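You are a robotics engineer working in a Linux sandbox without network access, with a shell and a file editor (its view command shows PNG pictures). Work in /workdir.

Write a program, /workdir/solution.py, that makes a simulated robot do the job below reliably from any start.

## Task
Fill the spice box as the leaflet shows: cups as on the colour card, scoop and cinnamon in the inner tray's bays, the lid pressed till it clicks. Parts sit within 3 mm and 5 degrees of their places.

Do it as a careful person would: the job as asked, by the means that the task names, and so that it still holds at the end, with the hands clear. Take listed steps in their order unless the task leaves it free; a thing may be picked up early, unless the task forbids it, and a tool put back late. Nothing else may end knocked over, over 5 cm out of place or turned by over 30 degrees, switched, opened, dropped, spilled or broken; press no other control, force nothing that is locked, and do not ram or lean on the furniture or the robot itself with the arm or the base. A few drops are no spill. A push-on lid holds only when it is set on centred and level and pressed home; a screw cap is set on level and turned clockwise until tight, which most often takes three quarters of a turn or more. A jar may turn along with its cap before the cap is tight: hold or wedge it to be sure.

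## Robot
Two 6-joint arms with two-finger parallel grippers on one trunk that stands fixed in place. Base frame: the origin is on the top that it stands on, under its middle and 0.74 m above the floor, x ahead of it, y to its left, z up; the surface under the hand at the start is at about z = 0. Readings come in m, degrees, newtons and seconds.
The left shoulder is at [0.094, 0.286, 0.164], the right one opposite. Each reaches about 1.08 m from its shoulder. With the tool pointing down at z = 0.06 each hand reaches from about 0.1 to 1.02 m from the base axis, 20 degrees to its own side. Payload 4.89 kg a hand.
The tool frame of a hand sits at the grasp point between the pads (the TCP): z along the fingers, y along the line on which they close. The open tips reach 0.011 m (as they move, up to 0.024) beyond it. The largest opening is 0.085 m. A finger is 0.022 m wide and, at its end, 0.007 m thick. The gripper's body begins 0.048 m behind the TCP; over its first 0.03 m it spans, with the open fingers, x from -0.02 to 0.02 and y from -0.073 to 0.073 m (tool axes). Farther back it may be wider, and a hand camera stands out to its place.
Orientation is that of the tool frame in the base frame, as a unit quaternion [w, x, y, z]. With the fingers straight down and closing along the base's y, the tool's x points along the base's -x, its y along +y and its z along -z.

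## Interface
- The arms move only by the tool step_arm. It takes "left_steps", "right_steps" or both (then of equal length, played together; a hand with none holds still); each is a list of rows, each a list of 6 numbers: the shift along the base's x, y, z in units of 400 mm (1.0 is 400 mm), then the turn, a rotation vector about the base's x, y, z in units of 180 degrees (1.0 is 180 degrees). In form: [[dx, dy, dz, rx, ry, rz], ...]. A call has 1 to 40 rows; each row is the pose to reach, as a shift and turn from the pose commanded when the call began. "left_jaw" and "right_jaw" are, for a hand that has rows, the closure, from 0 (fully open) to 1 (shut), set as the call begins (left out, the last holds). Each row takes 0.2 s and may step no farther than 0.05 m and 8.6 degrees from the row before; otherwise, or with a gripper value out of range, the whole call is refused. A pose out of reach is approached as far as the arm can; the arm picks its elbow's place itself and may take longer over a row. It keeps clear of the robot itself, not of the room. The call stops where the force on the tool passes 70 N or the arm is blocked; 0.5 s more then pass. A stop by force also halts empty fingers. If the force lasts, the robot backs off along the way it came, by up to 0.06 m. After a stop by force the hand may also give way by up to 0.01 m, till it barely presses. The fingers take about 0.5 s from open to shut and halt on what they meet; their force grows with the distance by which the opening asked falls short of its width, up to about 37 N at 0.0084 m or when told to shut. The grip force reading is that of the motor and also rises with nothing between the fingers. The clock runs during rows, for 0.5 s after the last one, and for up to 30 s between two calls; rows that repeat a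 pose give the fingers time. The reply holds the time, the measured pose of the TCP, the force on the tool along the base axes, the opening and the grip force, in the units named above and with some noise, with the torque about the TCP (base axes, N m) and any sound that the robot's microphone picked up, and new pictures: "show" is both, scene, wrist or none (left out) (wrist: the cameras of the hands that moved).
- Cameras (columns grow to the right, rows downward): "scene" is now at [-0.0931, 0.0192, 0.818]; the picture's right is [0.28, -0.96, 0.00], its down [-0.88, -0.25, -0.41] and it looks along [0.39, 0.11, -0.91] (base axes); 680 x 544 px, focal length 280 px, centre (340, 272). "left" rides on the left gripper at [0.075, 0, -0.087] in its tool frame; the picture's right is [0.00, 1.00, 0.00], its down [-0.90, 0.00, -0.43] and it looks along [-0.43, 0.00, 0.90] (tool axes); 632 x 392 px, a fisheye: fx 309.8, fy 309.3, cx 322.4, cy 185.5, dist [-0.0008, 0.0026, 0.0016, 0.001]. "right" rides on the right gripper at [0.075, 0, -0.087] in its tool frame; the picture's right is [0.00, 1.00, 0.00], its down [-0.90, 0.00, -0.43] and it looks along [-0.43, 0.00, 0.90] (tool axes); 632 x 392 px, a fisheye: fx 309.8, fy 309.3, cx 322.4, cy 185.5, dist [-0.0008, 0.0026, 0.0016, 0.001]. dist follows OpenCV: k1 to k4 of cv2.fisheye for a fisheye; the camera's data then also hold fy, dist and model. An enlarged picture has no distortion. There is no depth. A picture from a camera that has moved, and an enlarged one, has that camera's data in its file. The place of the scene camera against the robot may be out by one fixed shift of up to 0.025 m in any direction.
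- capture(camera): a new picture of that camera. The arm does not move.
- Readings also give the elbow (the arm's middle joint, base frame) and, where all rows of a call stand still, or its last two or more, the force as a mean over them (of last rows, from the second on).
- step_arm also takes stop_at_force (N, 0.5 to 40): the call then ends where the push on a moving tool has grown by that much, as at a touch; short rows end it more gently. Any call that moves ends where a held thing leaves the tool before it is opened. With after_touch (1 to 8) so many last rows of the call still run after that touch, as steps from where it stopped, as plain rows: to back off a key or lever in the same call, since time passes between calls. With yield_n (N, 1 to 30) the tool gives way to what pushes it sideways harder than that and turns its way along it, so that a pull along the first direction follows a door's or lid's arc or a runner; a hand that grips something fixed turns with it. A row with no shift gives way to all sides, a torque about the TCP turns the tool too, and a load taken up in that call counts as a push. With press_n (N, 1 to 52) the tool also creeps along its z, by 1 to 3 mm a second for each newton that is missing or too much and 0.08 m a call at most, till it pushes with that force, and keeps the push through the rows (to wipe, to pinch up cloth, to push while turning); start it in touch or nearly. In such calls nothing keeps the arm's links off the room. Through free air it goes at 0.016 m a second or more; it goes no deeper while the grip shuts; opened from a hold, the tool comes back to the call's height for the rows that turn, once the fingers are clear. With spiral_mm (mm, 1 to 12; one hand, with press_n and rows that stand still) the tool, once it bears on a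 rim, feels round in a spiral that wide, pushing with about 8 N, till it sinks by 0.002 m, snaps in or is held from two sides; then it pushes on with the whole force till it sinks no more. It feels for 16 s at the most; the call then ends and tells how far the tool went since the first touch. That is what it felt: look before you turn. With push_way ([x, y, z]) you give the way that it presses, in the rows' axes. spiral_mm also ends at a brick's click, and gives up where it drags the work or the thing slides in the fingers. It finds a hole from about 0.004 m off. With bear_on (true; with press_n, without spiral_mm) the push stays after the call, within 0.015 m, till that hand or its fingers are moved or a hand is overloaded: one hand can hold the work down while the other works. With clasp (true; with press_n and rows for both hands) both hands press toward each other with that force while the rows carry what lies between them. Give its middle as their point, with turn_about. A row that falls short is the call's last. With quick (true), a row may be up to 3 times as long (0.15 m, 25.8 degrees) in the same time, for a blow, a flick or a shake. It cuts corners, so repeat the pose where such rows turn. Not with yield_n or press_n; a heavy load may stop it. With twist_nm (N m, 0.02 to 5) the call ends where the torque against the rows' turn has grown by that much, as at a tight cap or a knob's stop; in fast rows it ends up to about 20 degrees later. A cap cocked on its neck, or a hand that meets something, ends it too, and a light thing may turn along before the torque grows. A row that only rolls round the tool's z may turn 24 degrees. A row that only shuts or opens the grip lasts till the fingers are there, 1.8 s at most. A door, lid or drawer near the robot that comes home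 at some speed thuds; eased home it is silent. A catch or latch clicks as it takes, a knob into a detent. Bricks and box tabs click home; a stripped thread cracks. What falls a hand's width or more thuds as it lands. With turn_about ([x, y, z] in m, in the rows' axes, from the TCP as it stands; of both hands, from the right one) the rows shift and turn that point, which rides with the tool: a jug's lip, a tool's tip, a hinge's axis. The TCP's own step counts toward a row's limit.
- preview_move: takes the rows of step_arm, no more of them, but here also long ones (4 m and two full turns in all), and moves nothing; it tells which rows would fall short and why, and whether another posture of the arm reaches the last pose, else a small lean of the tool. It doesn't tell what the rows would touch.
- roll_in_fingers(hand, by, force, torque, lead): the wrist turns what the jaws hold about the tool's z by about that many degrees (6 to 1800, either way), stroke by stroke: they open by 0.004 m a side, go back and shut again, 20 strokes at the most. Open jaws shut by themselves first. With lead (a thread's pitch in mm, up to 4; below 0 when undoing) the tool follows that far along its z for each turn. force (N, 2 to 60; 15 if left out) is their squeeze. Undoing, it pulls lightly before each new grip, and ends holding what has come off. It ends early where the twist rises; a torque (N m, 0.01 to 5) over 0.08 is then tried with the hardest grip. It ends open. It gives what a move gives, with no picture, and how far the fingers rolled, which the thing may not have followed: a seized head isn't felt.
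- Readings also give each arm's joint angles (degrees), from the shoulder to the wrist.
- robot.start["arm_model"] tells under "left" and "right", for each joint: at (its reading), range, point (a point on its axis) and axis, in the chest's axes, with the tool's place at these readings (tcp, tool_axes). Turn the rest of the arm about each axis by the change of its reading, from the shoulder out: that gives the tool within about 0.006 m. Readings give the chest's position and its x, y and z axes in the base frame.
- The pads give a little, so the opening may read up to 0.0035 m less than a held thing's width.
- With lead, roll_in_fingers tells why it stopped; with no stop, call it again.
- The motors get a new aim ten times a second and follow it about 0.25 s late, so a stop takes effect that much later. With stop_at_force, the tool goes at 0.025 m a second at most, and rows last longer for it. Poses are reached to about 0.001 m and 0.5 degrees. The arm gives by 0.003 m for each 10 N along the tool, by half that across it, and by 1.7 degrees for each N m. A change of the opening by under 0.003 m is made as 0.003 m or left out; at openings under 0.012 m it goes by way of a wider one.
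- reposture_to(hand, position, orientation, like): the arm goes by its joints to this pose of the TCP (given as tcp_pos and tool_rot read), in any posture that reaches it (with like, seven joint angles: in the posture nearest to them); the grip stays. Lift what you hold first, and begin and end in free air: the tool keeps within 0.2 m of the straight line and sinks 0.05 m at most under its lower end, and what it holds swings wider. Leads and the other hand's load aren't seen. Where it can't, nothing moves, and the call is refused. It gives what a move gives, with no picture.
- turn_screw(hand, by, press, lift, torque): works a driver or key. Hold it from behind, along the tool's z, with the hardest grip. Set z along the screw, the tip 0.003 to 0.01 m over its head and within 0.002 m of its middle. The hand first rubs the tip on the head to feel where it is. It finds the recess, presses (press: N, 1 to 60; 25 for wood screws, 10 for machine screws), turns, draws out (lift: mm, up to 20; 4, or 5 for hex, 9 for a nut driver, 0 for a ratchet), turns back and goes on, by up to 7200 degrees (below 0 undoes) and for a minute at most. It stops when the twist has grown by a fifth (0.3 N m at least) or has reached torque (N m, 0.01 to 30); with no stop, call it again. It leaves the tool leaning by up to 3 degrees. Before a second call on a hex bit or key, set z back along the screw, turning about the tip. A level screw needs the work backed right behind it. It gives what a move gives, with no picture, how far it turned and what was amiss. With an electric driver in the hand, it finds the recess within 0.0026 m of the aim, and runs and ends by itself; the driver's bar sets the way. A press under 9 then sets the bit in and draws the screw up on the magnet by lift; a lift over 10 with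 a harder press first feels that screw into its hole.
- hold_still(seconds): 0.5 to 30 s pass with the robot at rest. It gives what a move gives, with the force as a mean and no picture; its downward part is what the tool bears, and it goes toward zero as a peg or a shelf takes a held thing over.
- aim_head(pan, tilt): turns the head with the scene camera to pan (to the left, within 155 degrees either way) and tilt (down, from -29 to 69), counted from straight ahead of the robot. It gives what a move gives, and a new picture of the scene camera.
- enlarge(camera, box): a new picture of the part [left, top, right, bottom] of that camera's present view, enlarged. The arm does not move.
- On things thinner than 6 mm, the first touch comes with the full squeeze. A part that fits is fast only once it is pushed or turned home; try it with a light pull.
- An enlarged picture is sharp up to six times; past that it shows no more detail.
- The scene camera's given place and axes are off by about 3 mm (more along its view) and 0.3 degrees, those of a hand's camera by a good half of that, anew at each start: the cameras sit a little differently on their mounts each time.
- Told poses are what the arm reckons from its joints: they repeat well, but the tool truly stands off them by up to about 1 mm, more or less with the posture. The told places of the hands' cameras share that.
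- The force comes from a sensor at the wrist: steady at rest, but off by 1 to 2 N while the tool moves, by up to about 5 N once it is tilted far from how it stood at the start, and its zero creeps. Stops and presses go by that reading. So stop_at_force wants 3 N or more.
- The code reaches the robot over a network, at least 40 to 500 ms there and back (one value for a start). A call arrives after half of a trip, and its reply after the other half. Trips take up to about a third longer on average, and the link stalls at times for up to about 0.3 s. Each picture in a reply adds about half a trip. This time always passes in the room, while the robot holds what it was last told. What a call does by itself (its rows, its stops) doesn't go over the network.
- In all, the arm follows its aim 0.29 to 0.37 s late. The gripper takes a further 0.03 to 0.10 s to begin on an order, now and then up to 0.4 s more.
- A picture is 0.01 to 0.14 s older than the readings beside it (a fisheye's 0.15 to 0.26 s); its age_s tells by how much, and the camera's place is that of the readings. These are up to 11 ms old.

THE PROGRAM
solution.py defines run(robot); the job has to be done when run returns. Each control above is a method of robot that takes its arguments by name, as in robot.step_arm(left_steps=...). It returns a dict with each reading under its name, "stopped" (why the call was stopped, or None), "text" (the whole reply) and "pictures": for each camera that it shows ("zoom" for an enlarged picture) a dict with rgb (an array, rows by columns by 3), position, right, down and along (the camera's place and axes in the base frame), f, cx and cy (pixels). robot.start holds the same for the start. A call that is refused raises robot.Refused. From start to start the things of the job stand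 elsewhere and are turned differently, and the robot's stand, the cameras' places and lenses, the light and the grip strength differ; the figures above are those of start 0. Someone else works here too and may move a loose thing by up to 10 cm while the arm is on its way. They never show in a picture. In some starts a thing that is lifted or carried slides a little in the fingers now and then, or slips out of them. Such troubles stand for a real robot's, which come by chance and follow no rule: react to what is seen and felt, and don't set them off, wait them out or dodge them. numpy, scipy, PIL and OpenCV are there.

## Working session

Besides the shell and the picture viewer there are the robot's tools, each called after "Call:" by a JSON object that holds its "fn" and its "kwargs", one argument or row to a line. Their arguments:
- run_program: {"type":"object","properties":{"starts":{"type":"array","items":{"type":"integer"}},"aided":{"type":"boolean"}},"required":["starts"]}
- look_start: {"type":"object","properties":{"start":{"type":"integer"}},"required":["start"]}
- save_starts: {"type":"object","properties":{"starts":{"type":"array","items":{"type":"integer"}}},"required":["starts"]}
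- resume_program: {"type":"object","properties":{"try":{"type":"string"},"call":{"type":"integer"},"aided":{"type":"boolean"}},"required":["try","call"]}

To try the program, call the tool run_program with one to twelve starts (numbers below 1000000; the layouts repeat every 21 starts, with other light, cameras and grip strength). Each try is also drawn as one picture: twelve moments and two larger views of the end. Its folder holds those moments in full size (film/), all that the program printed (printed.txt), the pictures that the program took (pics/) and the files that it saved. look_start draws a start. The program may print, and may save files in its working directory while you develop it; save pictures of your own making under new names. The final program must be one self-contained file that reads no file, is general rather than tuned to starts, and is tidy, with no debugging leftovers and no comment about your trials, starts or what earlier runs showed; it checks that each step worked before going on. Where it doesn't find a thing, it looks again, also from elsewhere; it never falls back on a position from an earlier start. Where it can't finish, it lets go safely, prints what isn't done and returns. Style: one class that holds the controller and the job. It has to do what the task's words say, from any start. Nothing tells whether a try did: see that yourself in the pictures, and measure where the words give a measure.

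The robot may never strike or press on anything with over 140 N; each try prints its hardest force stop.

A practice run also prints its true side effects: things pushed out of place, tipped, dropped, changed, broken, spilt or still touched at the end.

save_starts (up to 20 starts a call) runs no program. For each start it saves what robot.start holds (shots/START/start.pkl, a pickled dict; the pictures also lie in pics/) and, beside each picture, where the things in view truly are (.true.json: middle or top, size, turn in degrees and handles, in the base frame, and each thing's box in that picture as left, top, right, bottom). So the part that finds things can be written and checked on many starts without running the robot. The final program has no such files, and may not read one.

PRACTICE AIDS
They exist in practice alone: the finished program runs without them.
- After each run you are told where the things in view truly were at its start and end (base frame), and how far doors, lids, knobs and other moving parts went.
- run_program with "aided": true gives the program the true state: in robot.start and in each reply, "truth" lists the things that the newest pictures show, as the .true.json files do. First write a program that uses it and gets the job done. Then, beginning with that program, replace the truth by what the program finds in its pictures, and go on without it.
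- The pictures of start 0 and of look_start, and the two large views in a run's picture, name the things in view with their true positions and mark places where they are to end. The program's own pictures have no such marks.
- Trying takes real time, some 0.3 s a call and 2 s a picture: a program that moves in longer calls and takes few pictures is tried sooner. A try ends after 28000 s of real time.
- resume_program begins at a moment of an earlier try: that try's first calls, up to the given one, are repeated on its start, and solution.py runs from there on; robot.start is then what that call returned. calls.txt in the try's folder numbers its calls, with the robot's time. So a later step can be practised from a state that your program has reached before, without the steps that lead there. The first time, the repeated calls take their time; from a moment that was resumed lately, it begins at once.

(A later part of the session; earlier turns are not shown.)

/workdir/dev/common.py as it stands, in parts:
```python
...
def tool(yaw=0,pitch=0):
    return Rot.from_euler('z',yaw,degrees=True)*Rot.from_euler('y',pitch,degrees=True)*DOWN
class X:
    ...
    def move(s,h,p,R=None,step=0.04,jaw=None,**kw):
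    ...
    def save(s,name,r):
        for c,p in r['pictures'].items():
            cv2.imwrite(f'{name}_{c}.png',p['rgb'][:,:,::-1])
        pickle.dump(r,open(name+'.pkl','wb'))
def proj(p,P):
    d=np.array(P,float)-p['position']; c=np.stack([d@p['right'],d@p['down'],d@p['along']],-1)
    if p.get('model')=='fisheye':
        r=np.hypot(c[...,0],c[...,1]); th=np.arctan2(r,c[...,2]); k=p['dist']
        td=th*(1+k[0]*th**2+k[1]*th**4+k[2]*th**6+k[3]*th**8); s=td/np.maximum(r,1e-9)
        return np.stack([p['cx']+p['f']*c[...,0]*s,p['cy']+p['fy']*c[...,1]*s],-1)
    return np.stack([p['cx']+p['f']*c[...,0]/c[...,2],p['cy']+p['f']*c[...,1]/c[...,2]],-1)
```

View /tmp/m0.png

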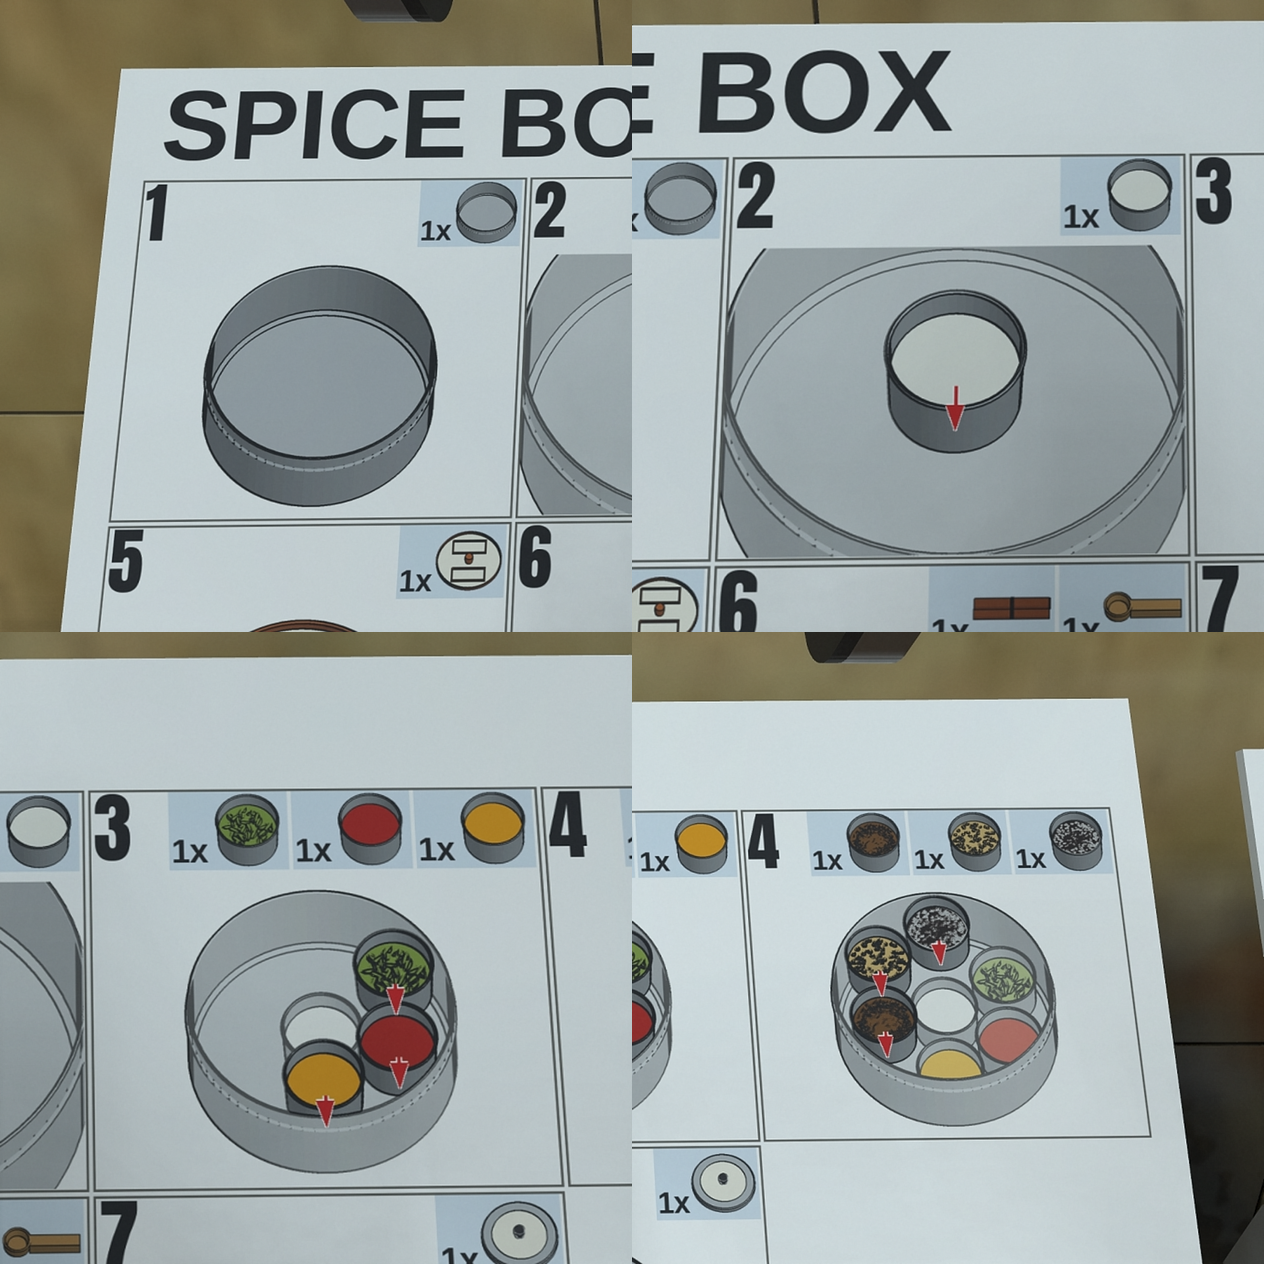

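View /tmp/m1.png

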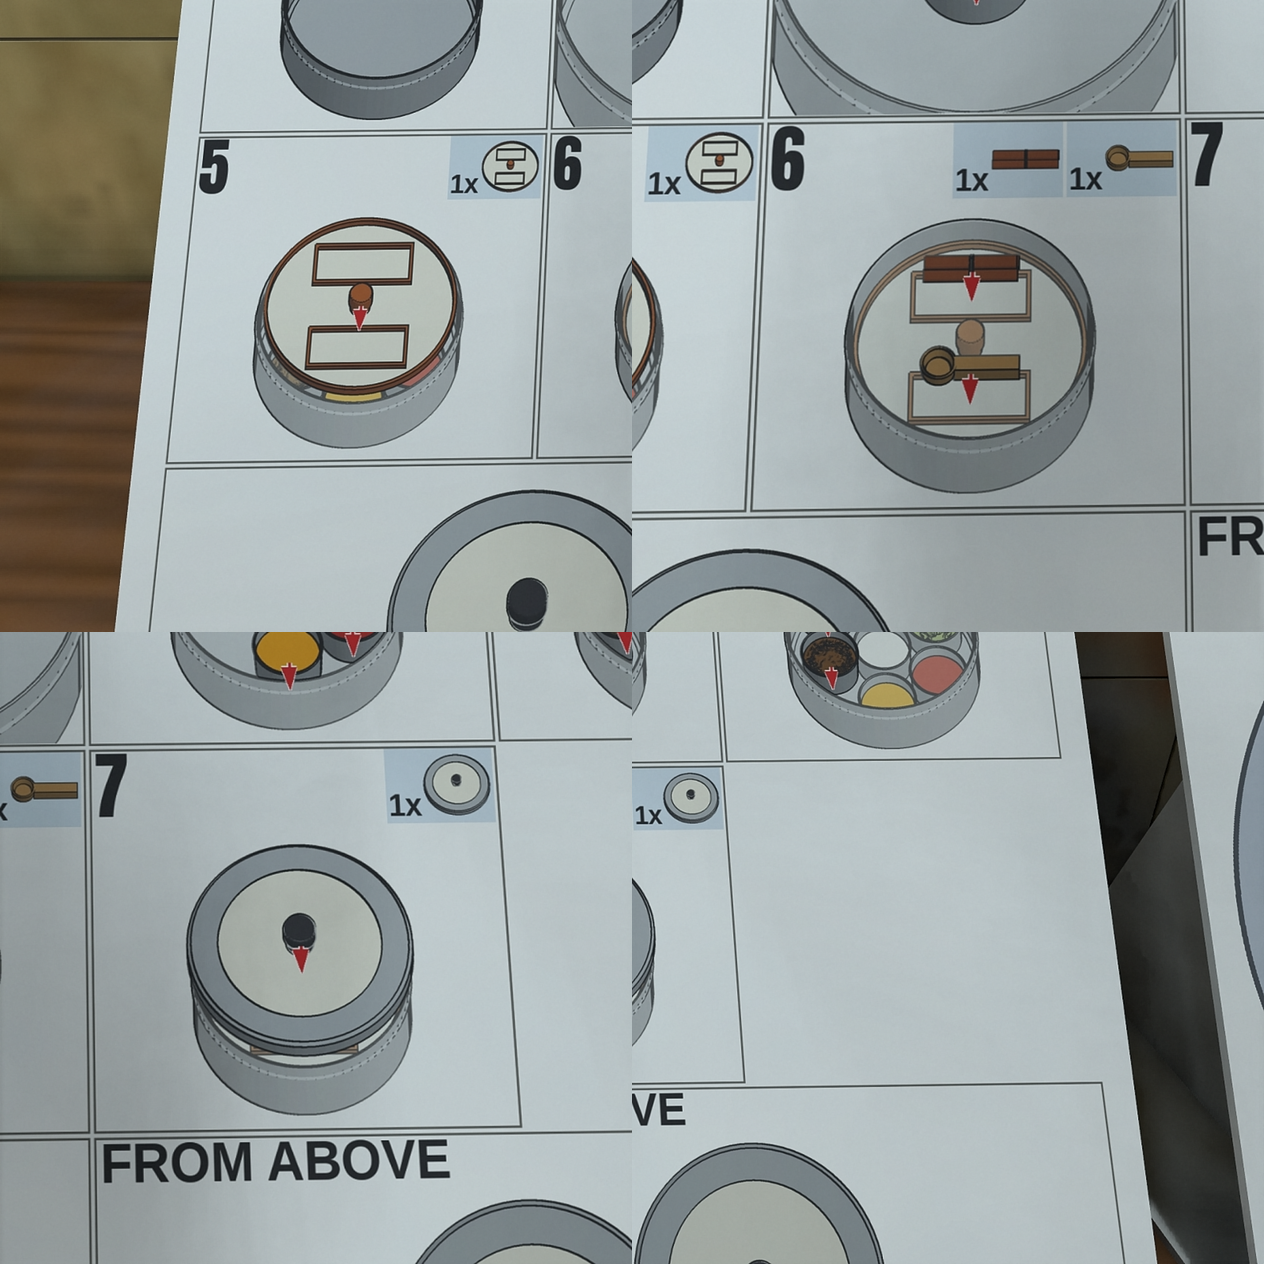

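```bash
cd /workdir; cat dev/common.py > solution.py; cat >> solution.py <<'E'
def run(robot):
    x=X(robot)
    T={t['name']:t for t in robot.start['truth']}
    r=x.move('left',[0.45,0.3,0.4])
    r=x.move('right',[0.45,-0.35,0.4])
    def zoom(cam,pic,P,half,name):
        u=proj(pic,P); b=np.clip([u[0]-half,u[1]-half,u[0]+half,u[1]+half],0,[632,392,632,392]).astype(int).tolist()
        z=robot.enlarge(camera=cam,box=b); x.save(name,z); print(name,z['text'])
    def look(h,name,dz=0.16,half=90,yaw=0,pitch=0,dx=0,tag=''):
        c=np.array(T[name]['centre'])
        x.move(h,[x.p[h][0],x.p[h][1],0.25],tool(yaw,0))
        r=x.move(h,[c[0]+dx,c[1],dz],tool(yaw,pitch),show='wrist',hold=2); n=name.replace(' ','_')+tag; x.save(n,r)
        zoom(h,r['pictures'][h],c,half,n+'_z')
    look('left','spice box',0.18,140,dx=-0.02)
    look('left','spice box',0.18,140,pitch=25,dx=-0.04,tag='b')
    look('left','spice box',0.08,160,pitch=-30,dx=-0.14,tag='c')
    look('left','salt cup',0.10,60)
    look('left','salt cup',0.04,70,pitch=-35,dx=-0.07,tag='b')
    look('left','cardamom cup',0.10,60)
    look('left','coriander cup',0.10,60)
    x.move('left',[0.45,0.45,0.35],tool(0,0)); 
    look('right','inner tray',0.14,130)
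    look('right','inner tray',0.05,160,pitch=-30,dx=-0.06,tag='b')
    look('right','spice scoop',0.10,70)
    look('right','spice scoop',0.04,90,pitch=-30,dx=-0.05,tag='b',yaw=60)
    look('right','cinnamon bundle',0.10,70)
    look('right','cinnamon bundle',0.04,90,pitch=-30,dx=-0.05,tag='b',yaw=45)
    look('right','spice box lid',0.18,140)
    look('right','spice box lid',0.07,160,pitch=-35,dx=-0.08,tag='b')
E
python3 - <<'E'
import cv2,numpy as np,json
ims=[]
for s in range(20):
    im=cv2.imread(f'/workdir/shots/{s}/pics/000_scene.png')
    t=[t for t in json.load(open(f'/workdir/shots/{s}/pics/000_scene.true.json'))['things'] if t['name']=='colour card'][0]
    b=t.get('box',[0,0,100,100])
    ims.append(cv2.resize(im[b[1]:b[3],b[0]:b[2]],(300,300),interpolation=cv2.INTER_CUBIC))
cv2.imwrite('/tmp/cards.png',np.vstack([np.hstack(ims[i*5:i*5+5]) for i in range(4)]))
E
```

```text
(no output)
```

Call:
{"fn": "run_program", "kwargs": {
  "starts": [0],
  "aided": true
}}

```text
start 0: the program ran to its end; ended at 79 s after 48 calls; force stops 0; side effects: none; picture: runs/005_start0/film.png
truly, at the start (base frame, m): spice box middle [0.273, 0.119, 0.037], turned -95.0 degrees; salt cup middle [0.455, 0.379, 0.019], turned 13.0 degrees; turmeric cup middle [0.439, 0.511, 0.019], turned 155.0 degrees; chilli cup middle [0.466, 0.179, 0.019], turned -10.0 degrees; cardamom cup middle [0.294, 0.419, 0.019], turned -36.0 degrees; mustard seed cup middle [0.466, 0.278, 0.019], turned 59.0 degrees; coriander cup middle [0.251, 0.31, 0.019], turned -68.0 degrees; cumin cup middle [0.111, 0.28, 0.019], turned 176.0 degrees; inner tray middle [0.175, -0.142, 0.014], turned 11.0 degrees; spice scoop middle [0.479, -0.249, 0.007], turned 157.0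 degrees; cinnamon bundle middle [0.424, -0.153, 0.009], turned -165.0 degrees; spice box lid middle [0.473, 0.01, 0.02], turned -90.0 degrees; colour card middle [0.682, -0.035, 0.124], turned -90.0 degrees; spice box leaflet middle [0.662, 0.347, 0.133], turned -89.0 degrees
truly, at the end (base frame, m): spice box middle [0.273, 0.119, 0.037], turned -95.0 degrees; salt cup middle [0.455, 0.379, 0.019], turned 13.0 degrees; turmeric cup middle [0.439, 0.511, 0.019], turned 155.0 degrees; chilli cup middle [0.466, 0.179, 0.019], turned -10.0 degrees; cardamom cup middle [0.294, 0.419, 0.019], turned -36.0 degrees; mustard seed cup middle [0.466, 0.278, 0.019], turned 59.0 degrees; coriander cup middle [0.251, 0.31, 0.019], turned -68.0 degrees; cumin cup middle [0.111, 0.28, 0.019], turned 176.0 degrees; inner tray middle [0.175, -0.142, 0.014], turned 11.0 degrees; spice scoop middle [0.479, -0.249, 0.007], turned 157.0 degrees; cinnamon bundle middle [0.424, -0.153, 0.009], turned -165.0 degrees; spice box lid middle [0.473, 0.01, 0.02], turned -90.0 degrees; colour card middle [0.682, -0.035, 0.124], turned -90.0 degrees; spice box leaflet middle [0.662, 0.347, 0.133], turned -89.0 degrees
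spice_box_z 1.90 times; it has an f, cx and cy of its own
spice_boxb_z 1.75 times; it has an f, cx and cy of its own
spice_boxc_z 1.49 times; it has an f, cx and cy of its own
salt_cup_z 5.12 times; it has an f, cx and cy of its own
salt_cupb_z 4.34 times; it has an f, cx and cy of its own
cardamom_cup_z 5.04 times; it has an f, cx and cy of its own
coriander_cup_z 5.04 times; it has an f, cx and cy of its own
inner_tray_z 2.05 times; it has an f, cx and cy of its own
inner_trayb_z 1.49 times; it has an f, cx and cy of its own
spice_scoop_z 4.32 times; it has an f, cx and cy of its own
spice_scoopb_z 2.92 times; it has an f, cx and cy of its own
cinnamon_bundle_z 4.33 times; it has an f, cx and cy of its own
cinnamon_bundleb_z 2.98 times; it has an f, cx and cy of its own
spice_box_lid_z 1.82 times; it has an f, cx and cy of its own
spice_box_lidb_z 1.51 times; it has an f, cx and cy of its own
```

View /tmp/cards.png

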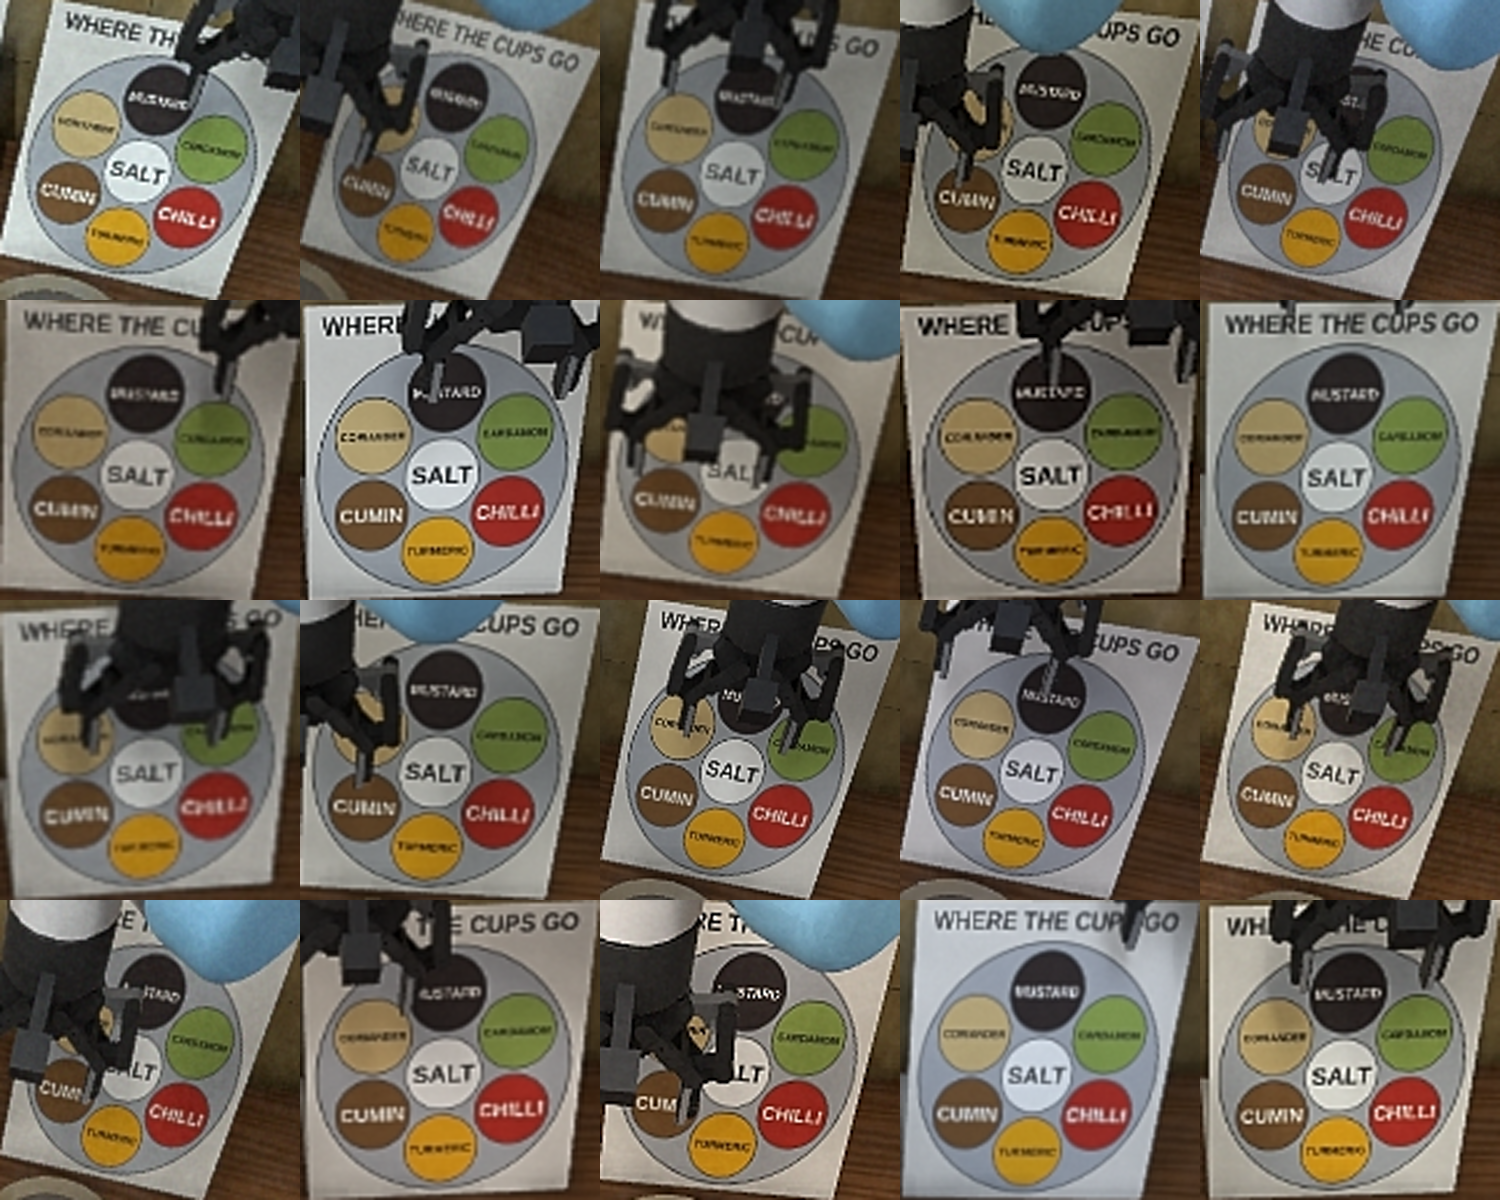

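```bash
cd /workdir/runs/005_start0; cat > /workdir/dev/mont.py <<'E'
import sys,cv2,numpy as np
out=sys.argv[1]; cols=int(sys.argv[2]); fs=sys.argv[3:]
ims=[cv2.imread(f) for f in fs]
H=max(i.shape[0] for i in ims);W=max(i.shape[1] for i in ims)
c=np.zeros((H*((len(ims)+cols-1)//cols),W*cols,3),np.uint8)
for k,i in enumerate(ims):
    c[k//cols*H:k//cols*H+i.shape[0],k%cols*W:k%cols*W+i.shape[1]]=i
    cv2.putText(c,fs[k].split('/')[-1],(k%cols*W+3,k//cols*H+14),0,0.5,(0,255,255))
if c.shape[1]>1900: c=cv2.resize(c,None,fx=1900/c.shape[1],fy=1900/c.shape[1],interpolation=cv2.INTER_AREA)
cv2.imwrite(out,c)
E
python3 /workdir/dev/mont.py /tmp/m0.png 3 spice_box_z_zoom.png spice_boxb_z_zoom.png spice_boxc_z_zoom.png salt_cup_z_zoom.png salt_cupb_z_zoom.png cardamom_cup_z_zoom.png
python3 /workdir/dev/mont.py /tmp/m1.png 3 inner_tray_z_zoom.png inner_trayb_z_zoom.png spice_scoop_z_zoom.png spice_scoopb_z_zoom.png cinnamon_bundle_z_zoom.png cinnamon_bundleb_z_zoom.png
python3 /workdir/dev/mont.py /tmp/m2.png 3 spice_box_lid_z_zoom.png spice_box_lidb_z_zoom.png coriander_cup_z_zoom.png inner_tray_right.png salt_cup_left.png spice_box_left.png

```

```text
(no output)
```

View /tmp/m0.png

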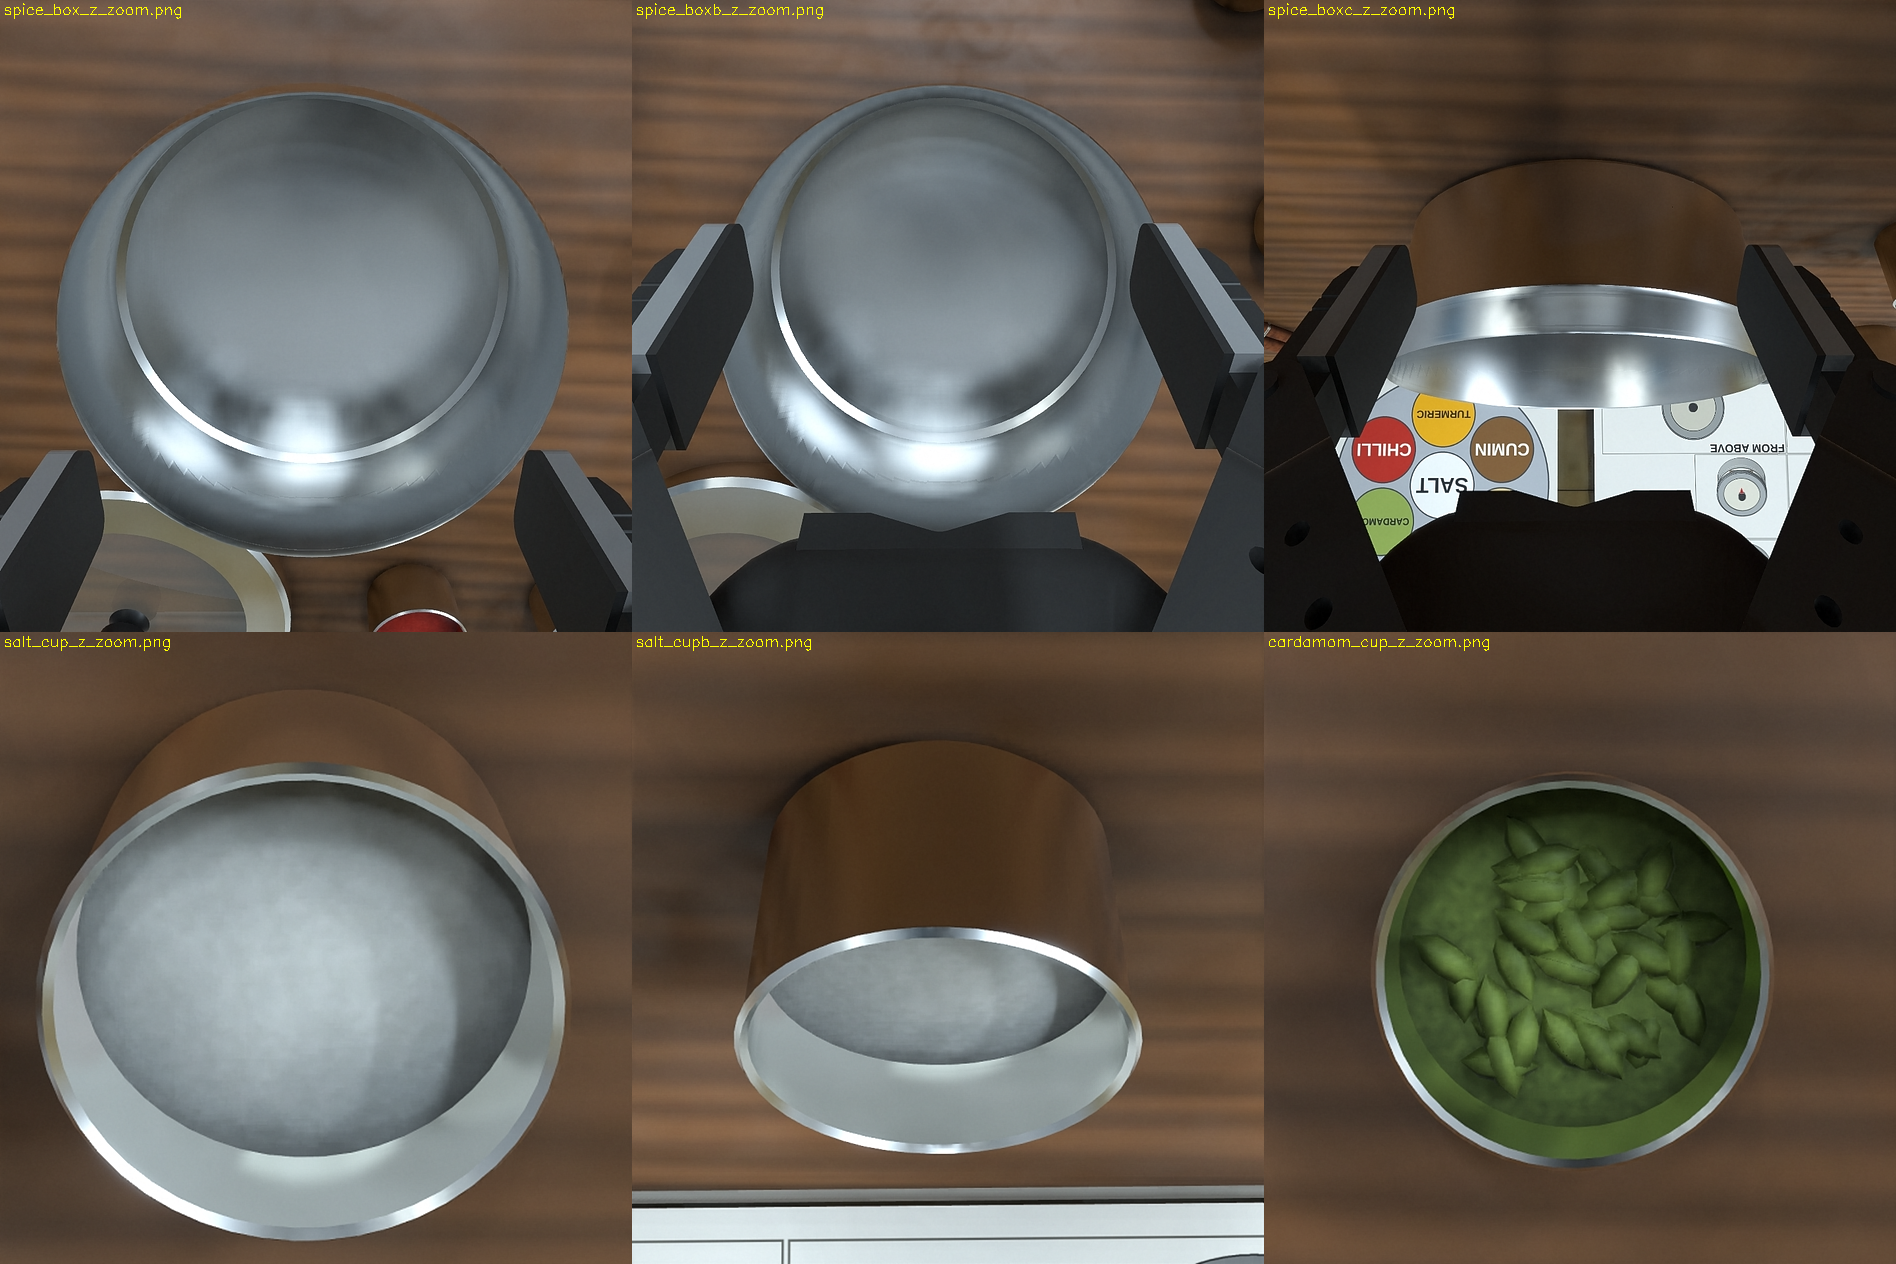

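View /tmp/m1.png

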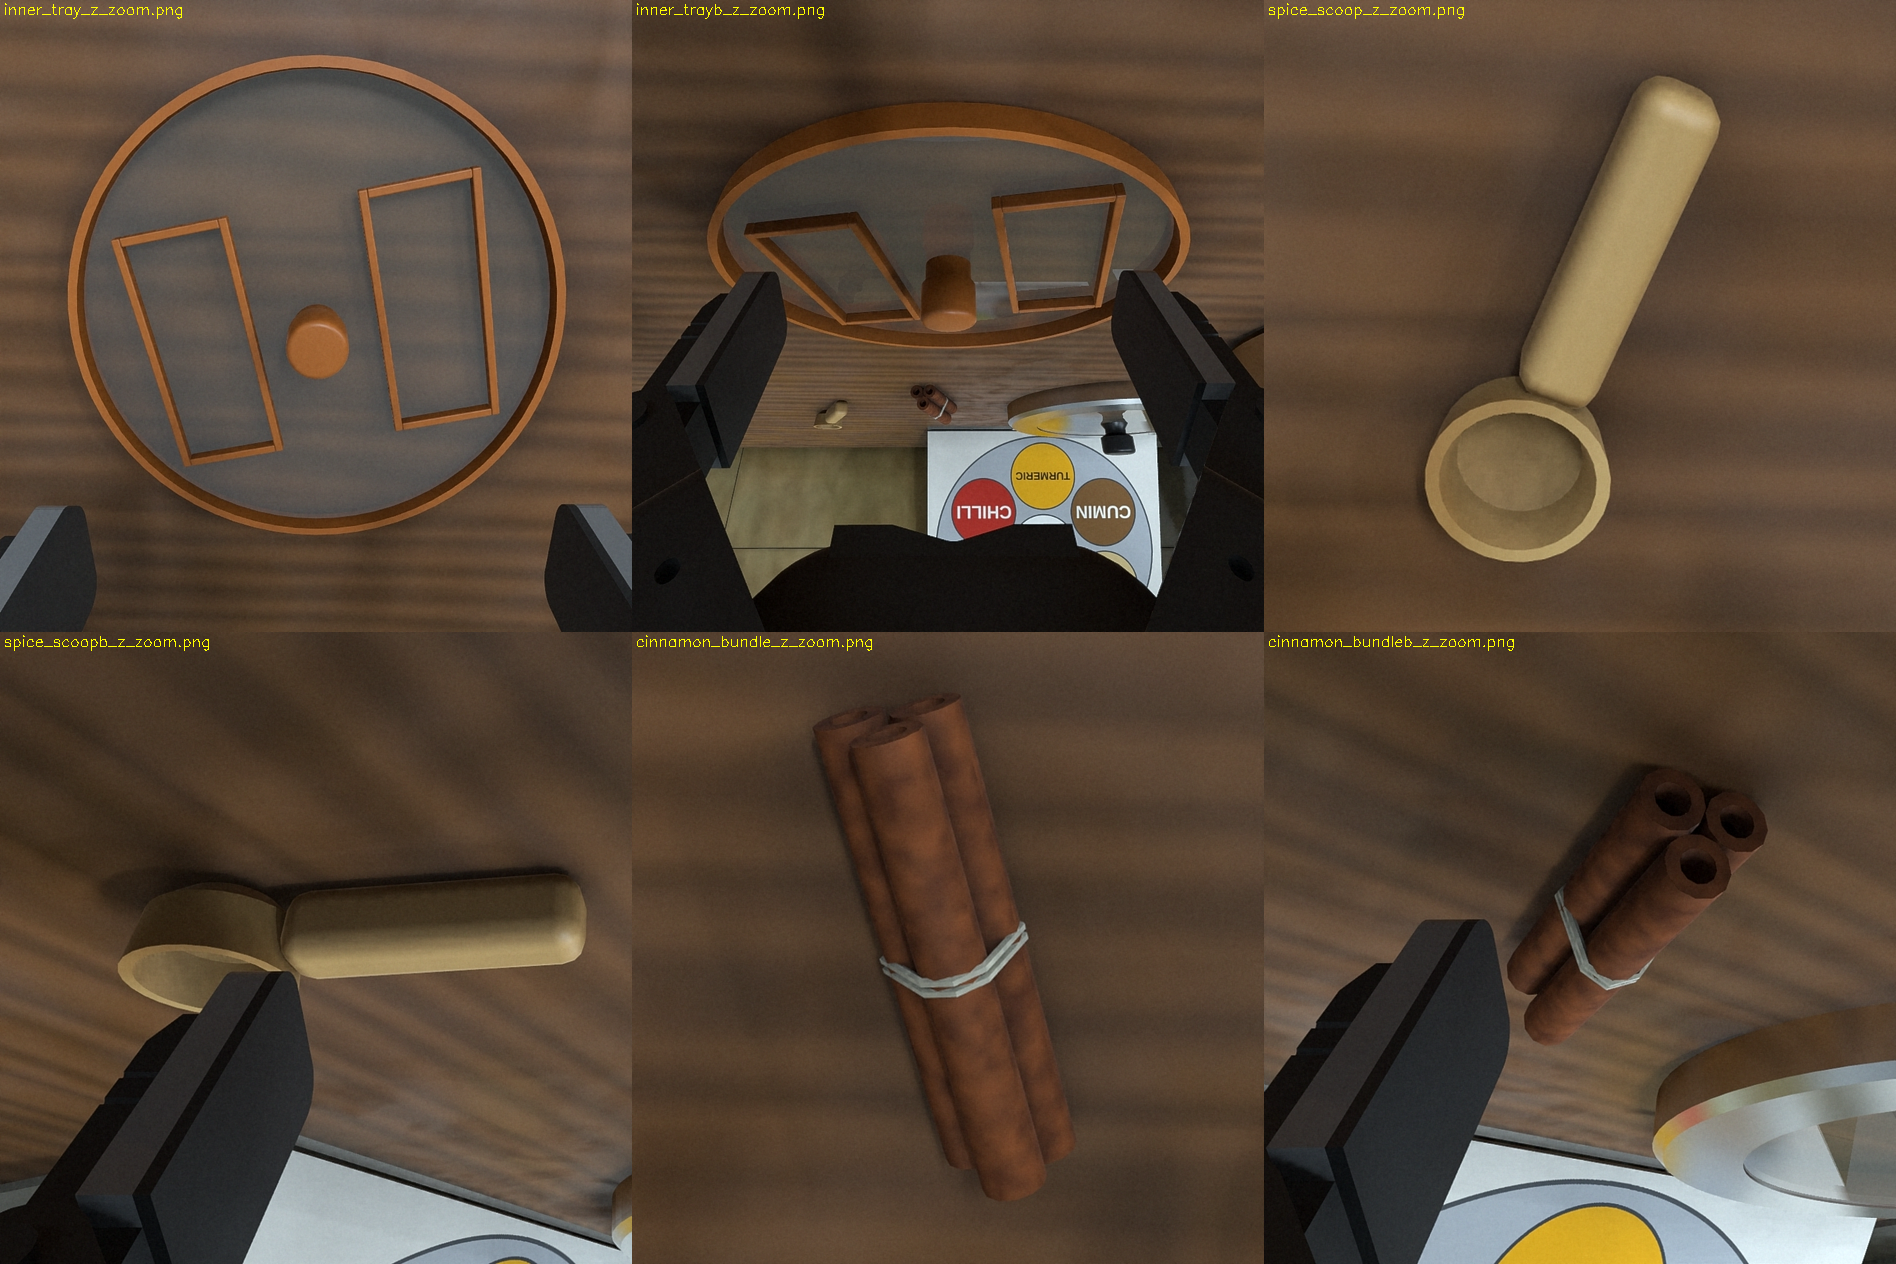

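View /tmp/m2.png

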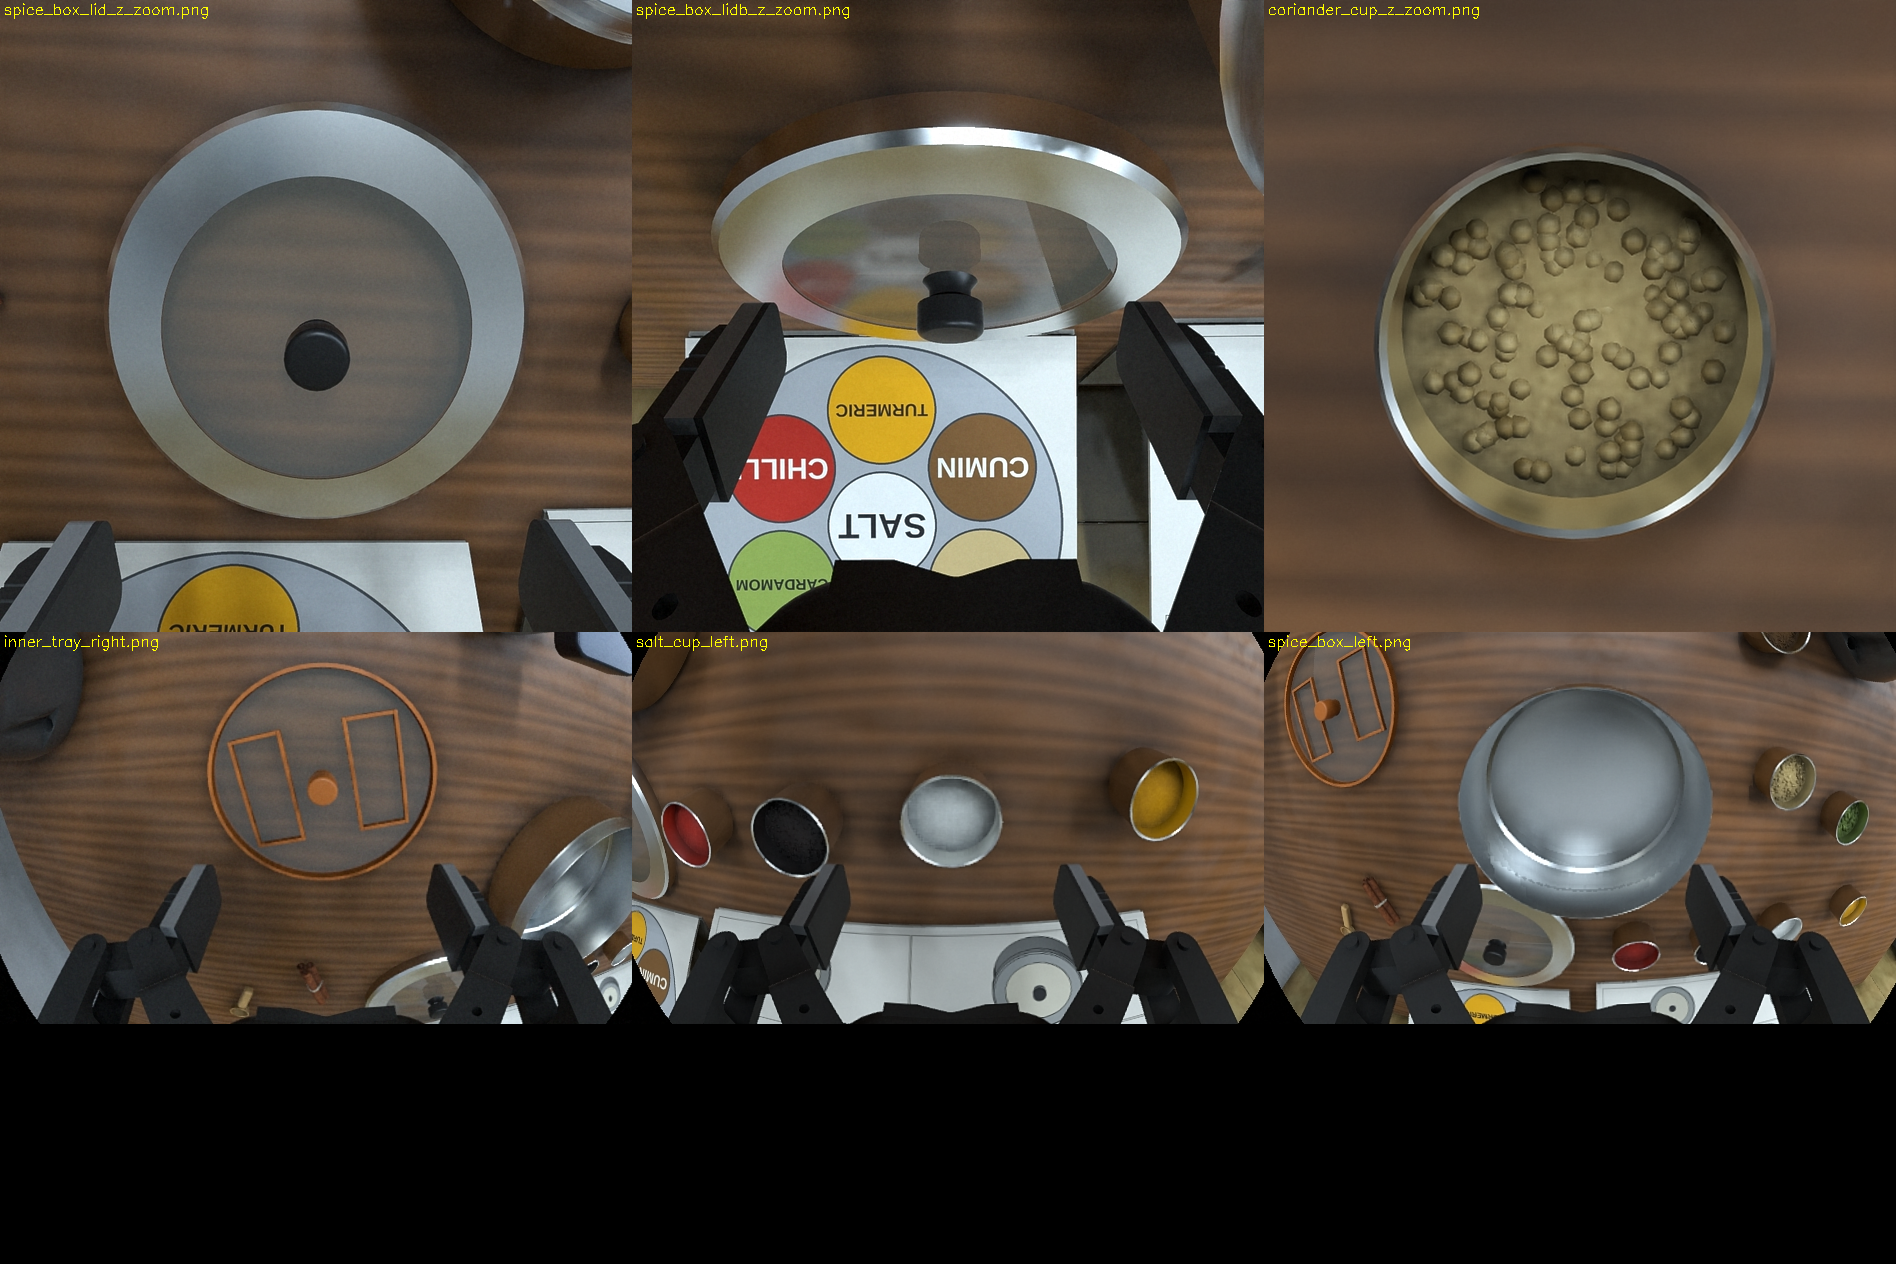

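```bash
cd /workdir; cat > dev/vis.py <<'E'
import numpy as np,cv2,pickle,sys
sys.path.insert(0,'/workdir/dev')
from common import proj
def load(f):
    r=pickle.load(open(f,'rb')); return list(r['pictures'].values())[0],r
def ortho(p,c,z,half,res):
    n=int(round(2*half/res)); g=(np.arange(n)+0.5)*res-half
    X=c[0]-g[:,None]+0*g[None,:]; Y=c[1]-g[None,:]+0*g[:,None]
    u=proj(p,np.stack([X,Y,np.full_like(X,z)],-1)).astype(np.float32)-0.5
    return cv2.remap(p['rgb'][:,:,::-1].copy(),u[...,0],u[...,1],cv2.INTER_CUBIC)
def grid(im,res,step=0.01):
    im=im.copy(); n=im.shape[0]; k=step/res
    for i in range(-30,31):
        v=int(round(n/2+i*k))
        if 0<=v<n:
            cv2.line(im,(v,0),(v,8),(0,255,255));cv2.line(im,(0,v),(8,v),(0,255,255))
            cv2.line(im,(v,n//2-3),(v,n//2+3),(0,255,255));cv2.line(im,(n//2-3,v),(n//2+3,v),(0,255,255))
    return im
E
cd runs/005_start0; python3 - <<'E'
import sys; sys.path.insert(0,'/workdir/dev')
from vis import *
L=[]
for f,c,z,h in [('spice_box_z',(.273,.119),.074,.1),('spice_boxb_z',(.273,.119),.002,.1),('inner_tray_z',(.175,-.142),.006,.1),('spice_box_lid_z',(.473,.01),.018,.1)]:
    p,_=load(f+'.pkl'); L.append(grid(ortho(p,c,z,h,0.00025),0.00025))
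cv2.imwrite('/tmp/m0.png',np.vstack([np.hstack(L[:2]),np.hstack(L[2:])]))
E
```

```text
(no output)
```

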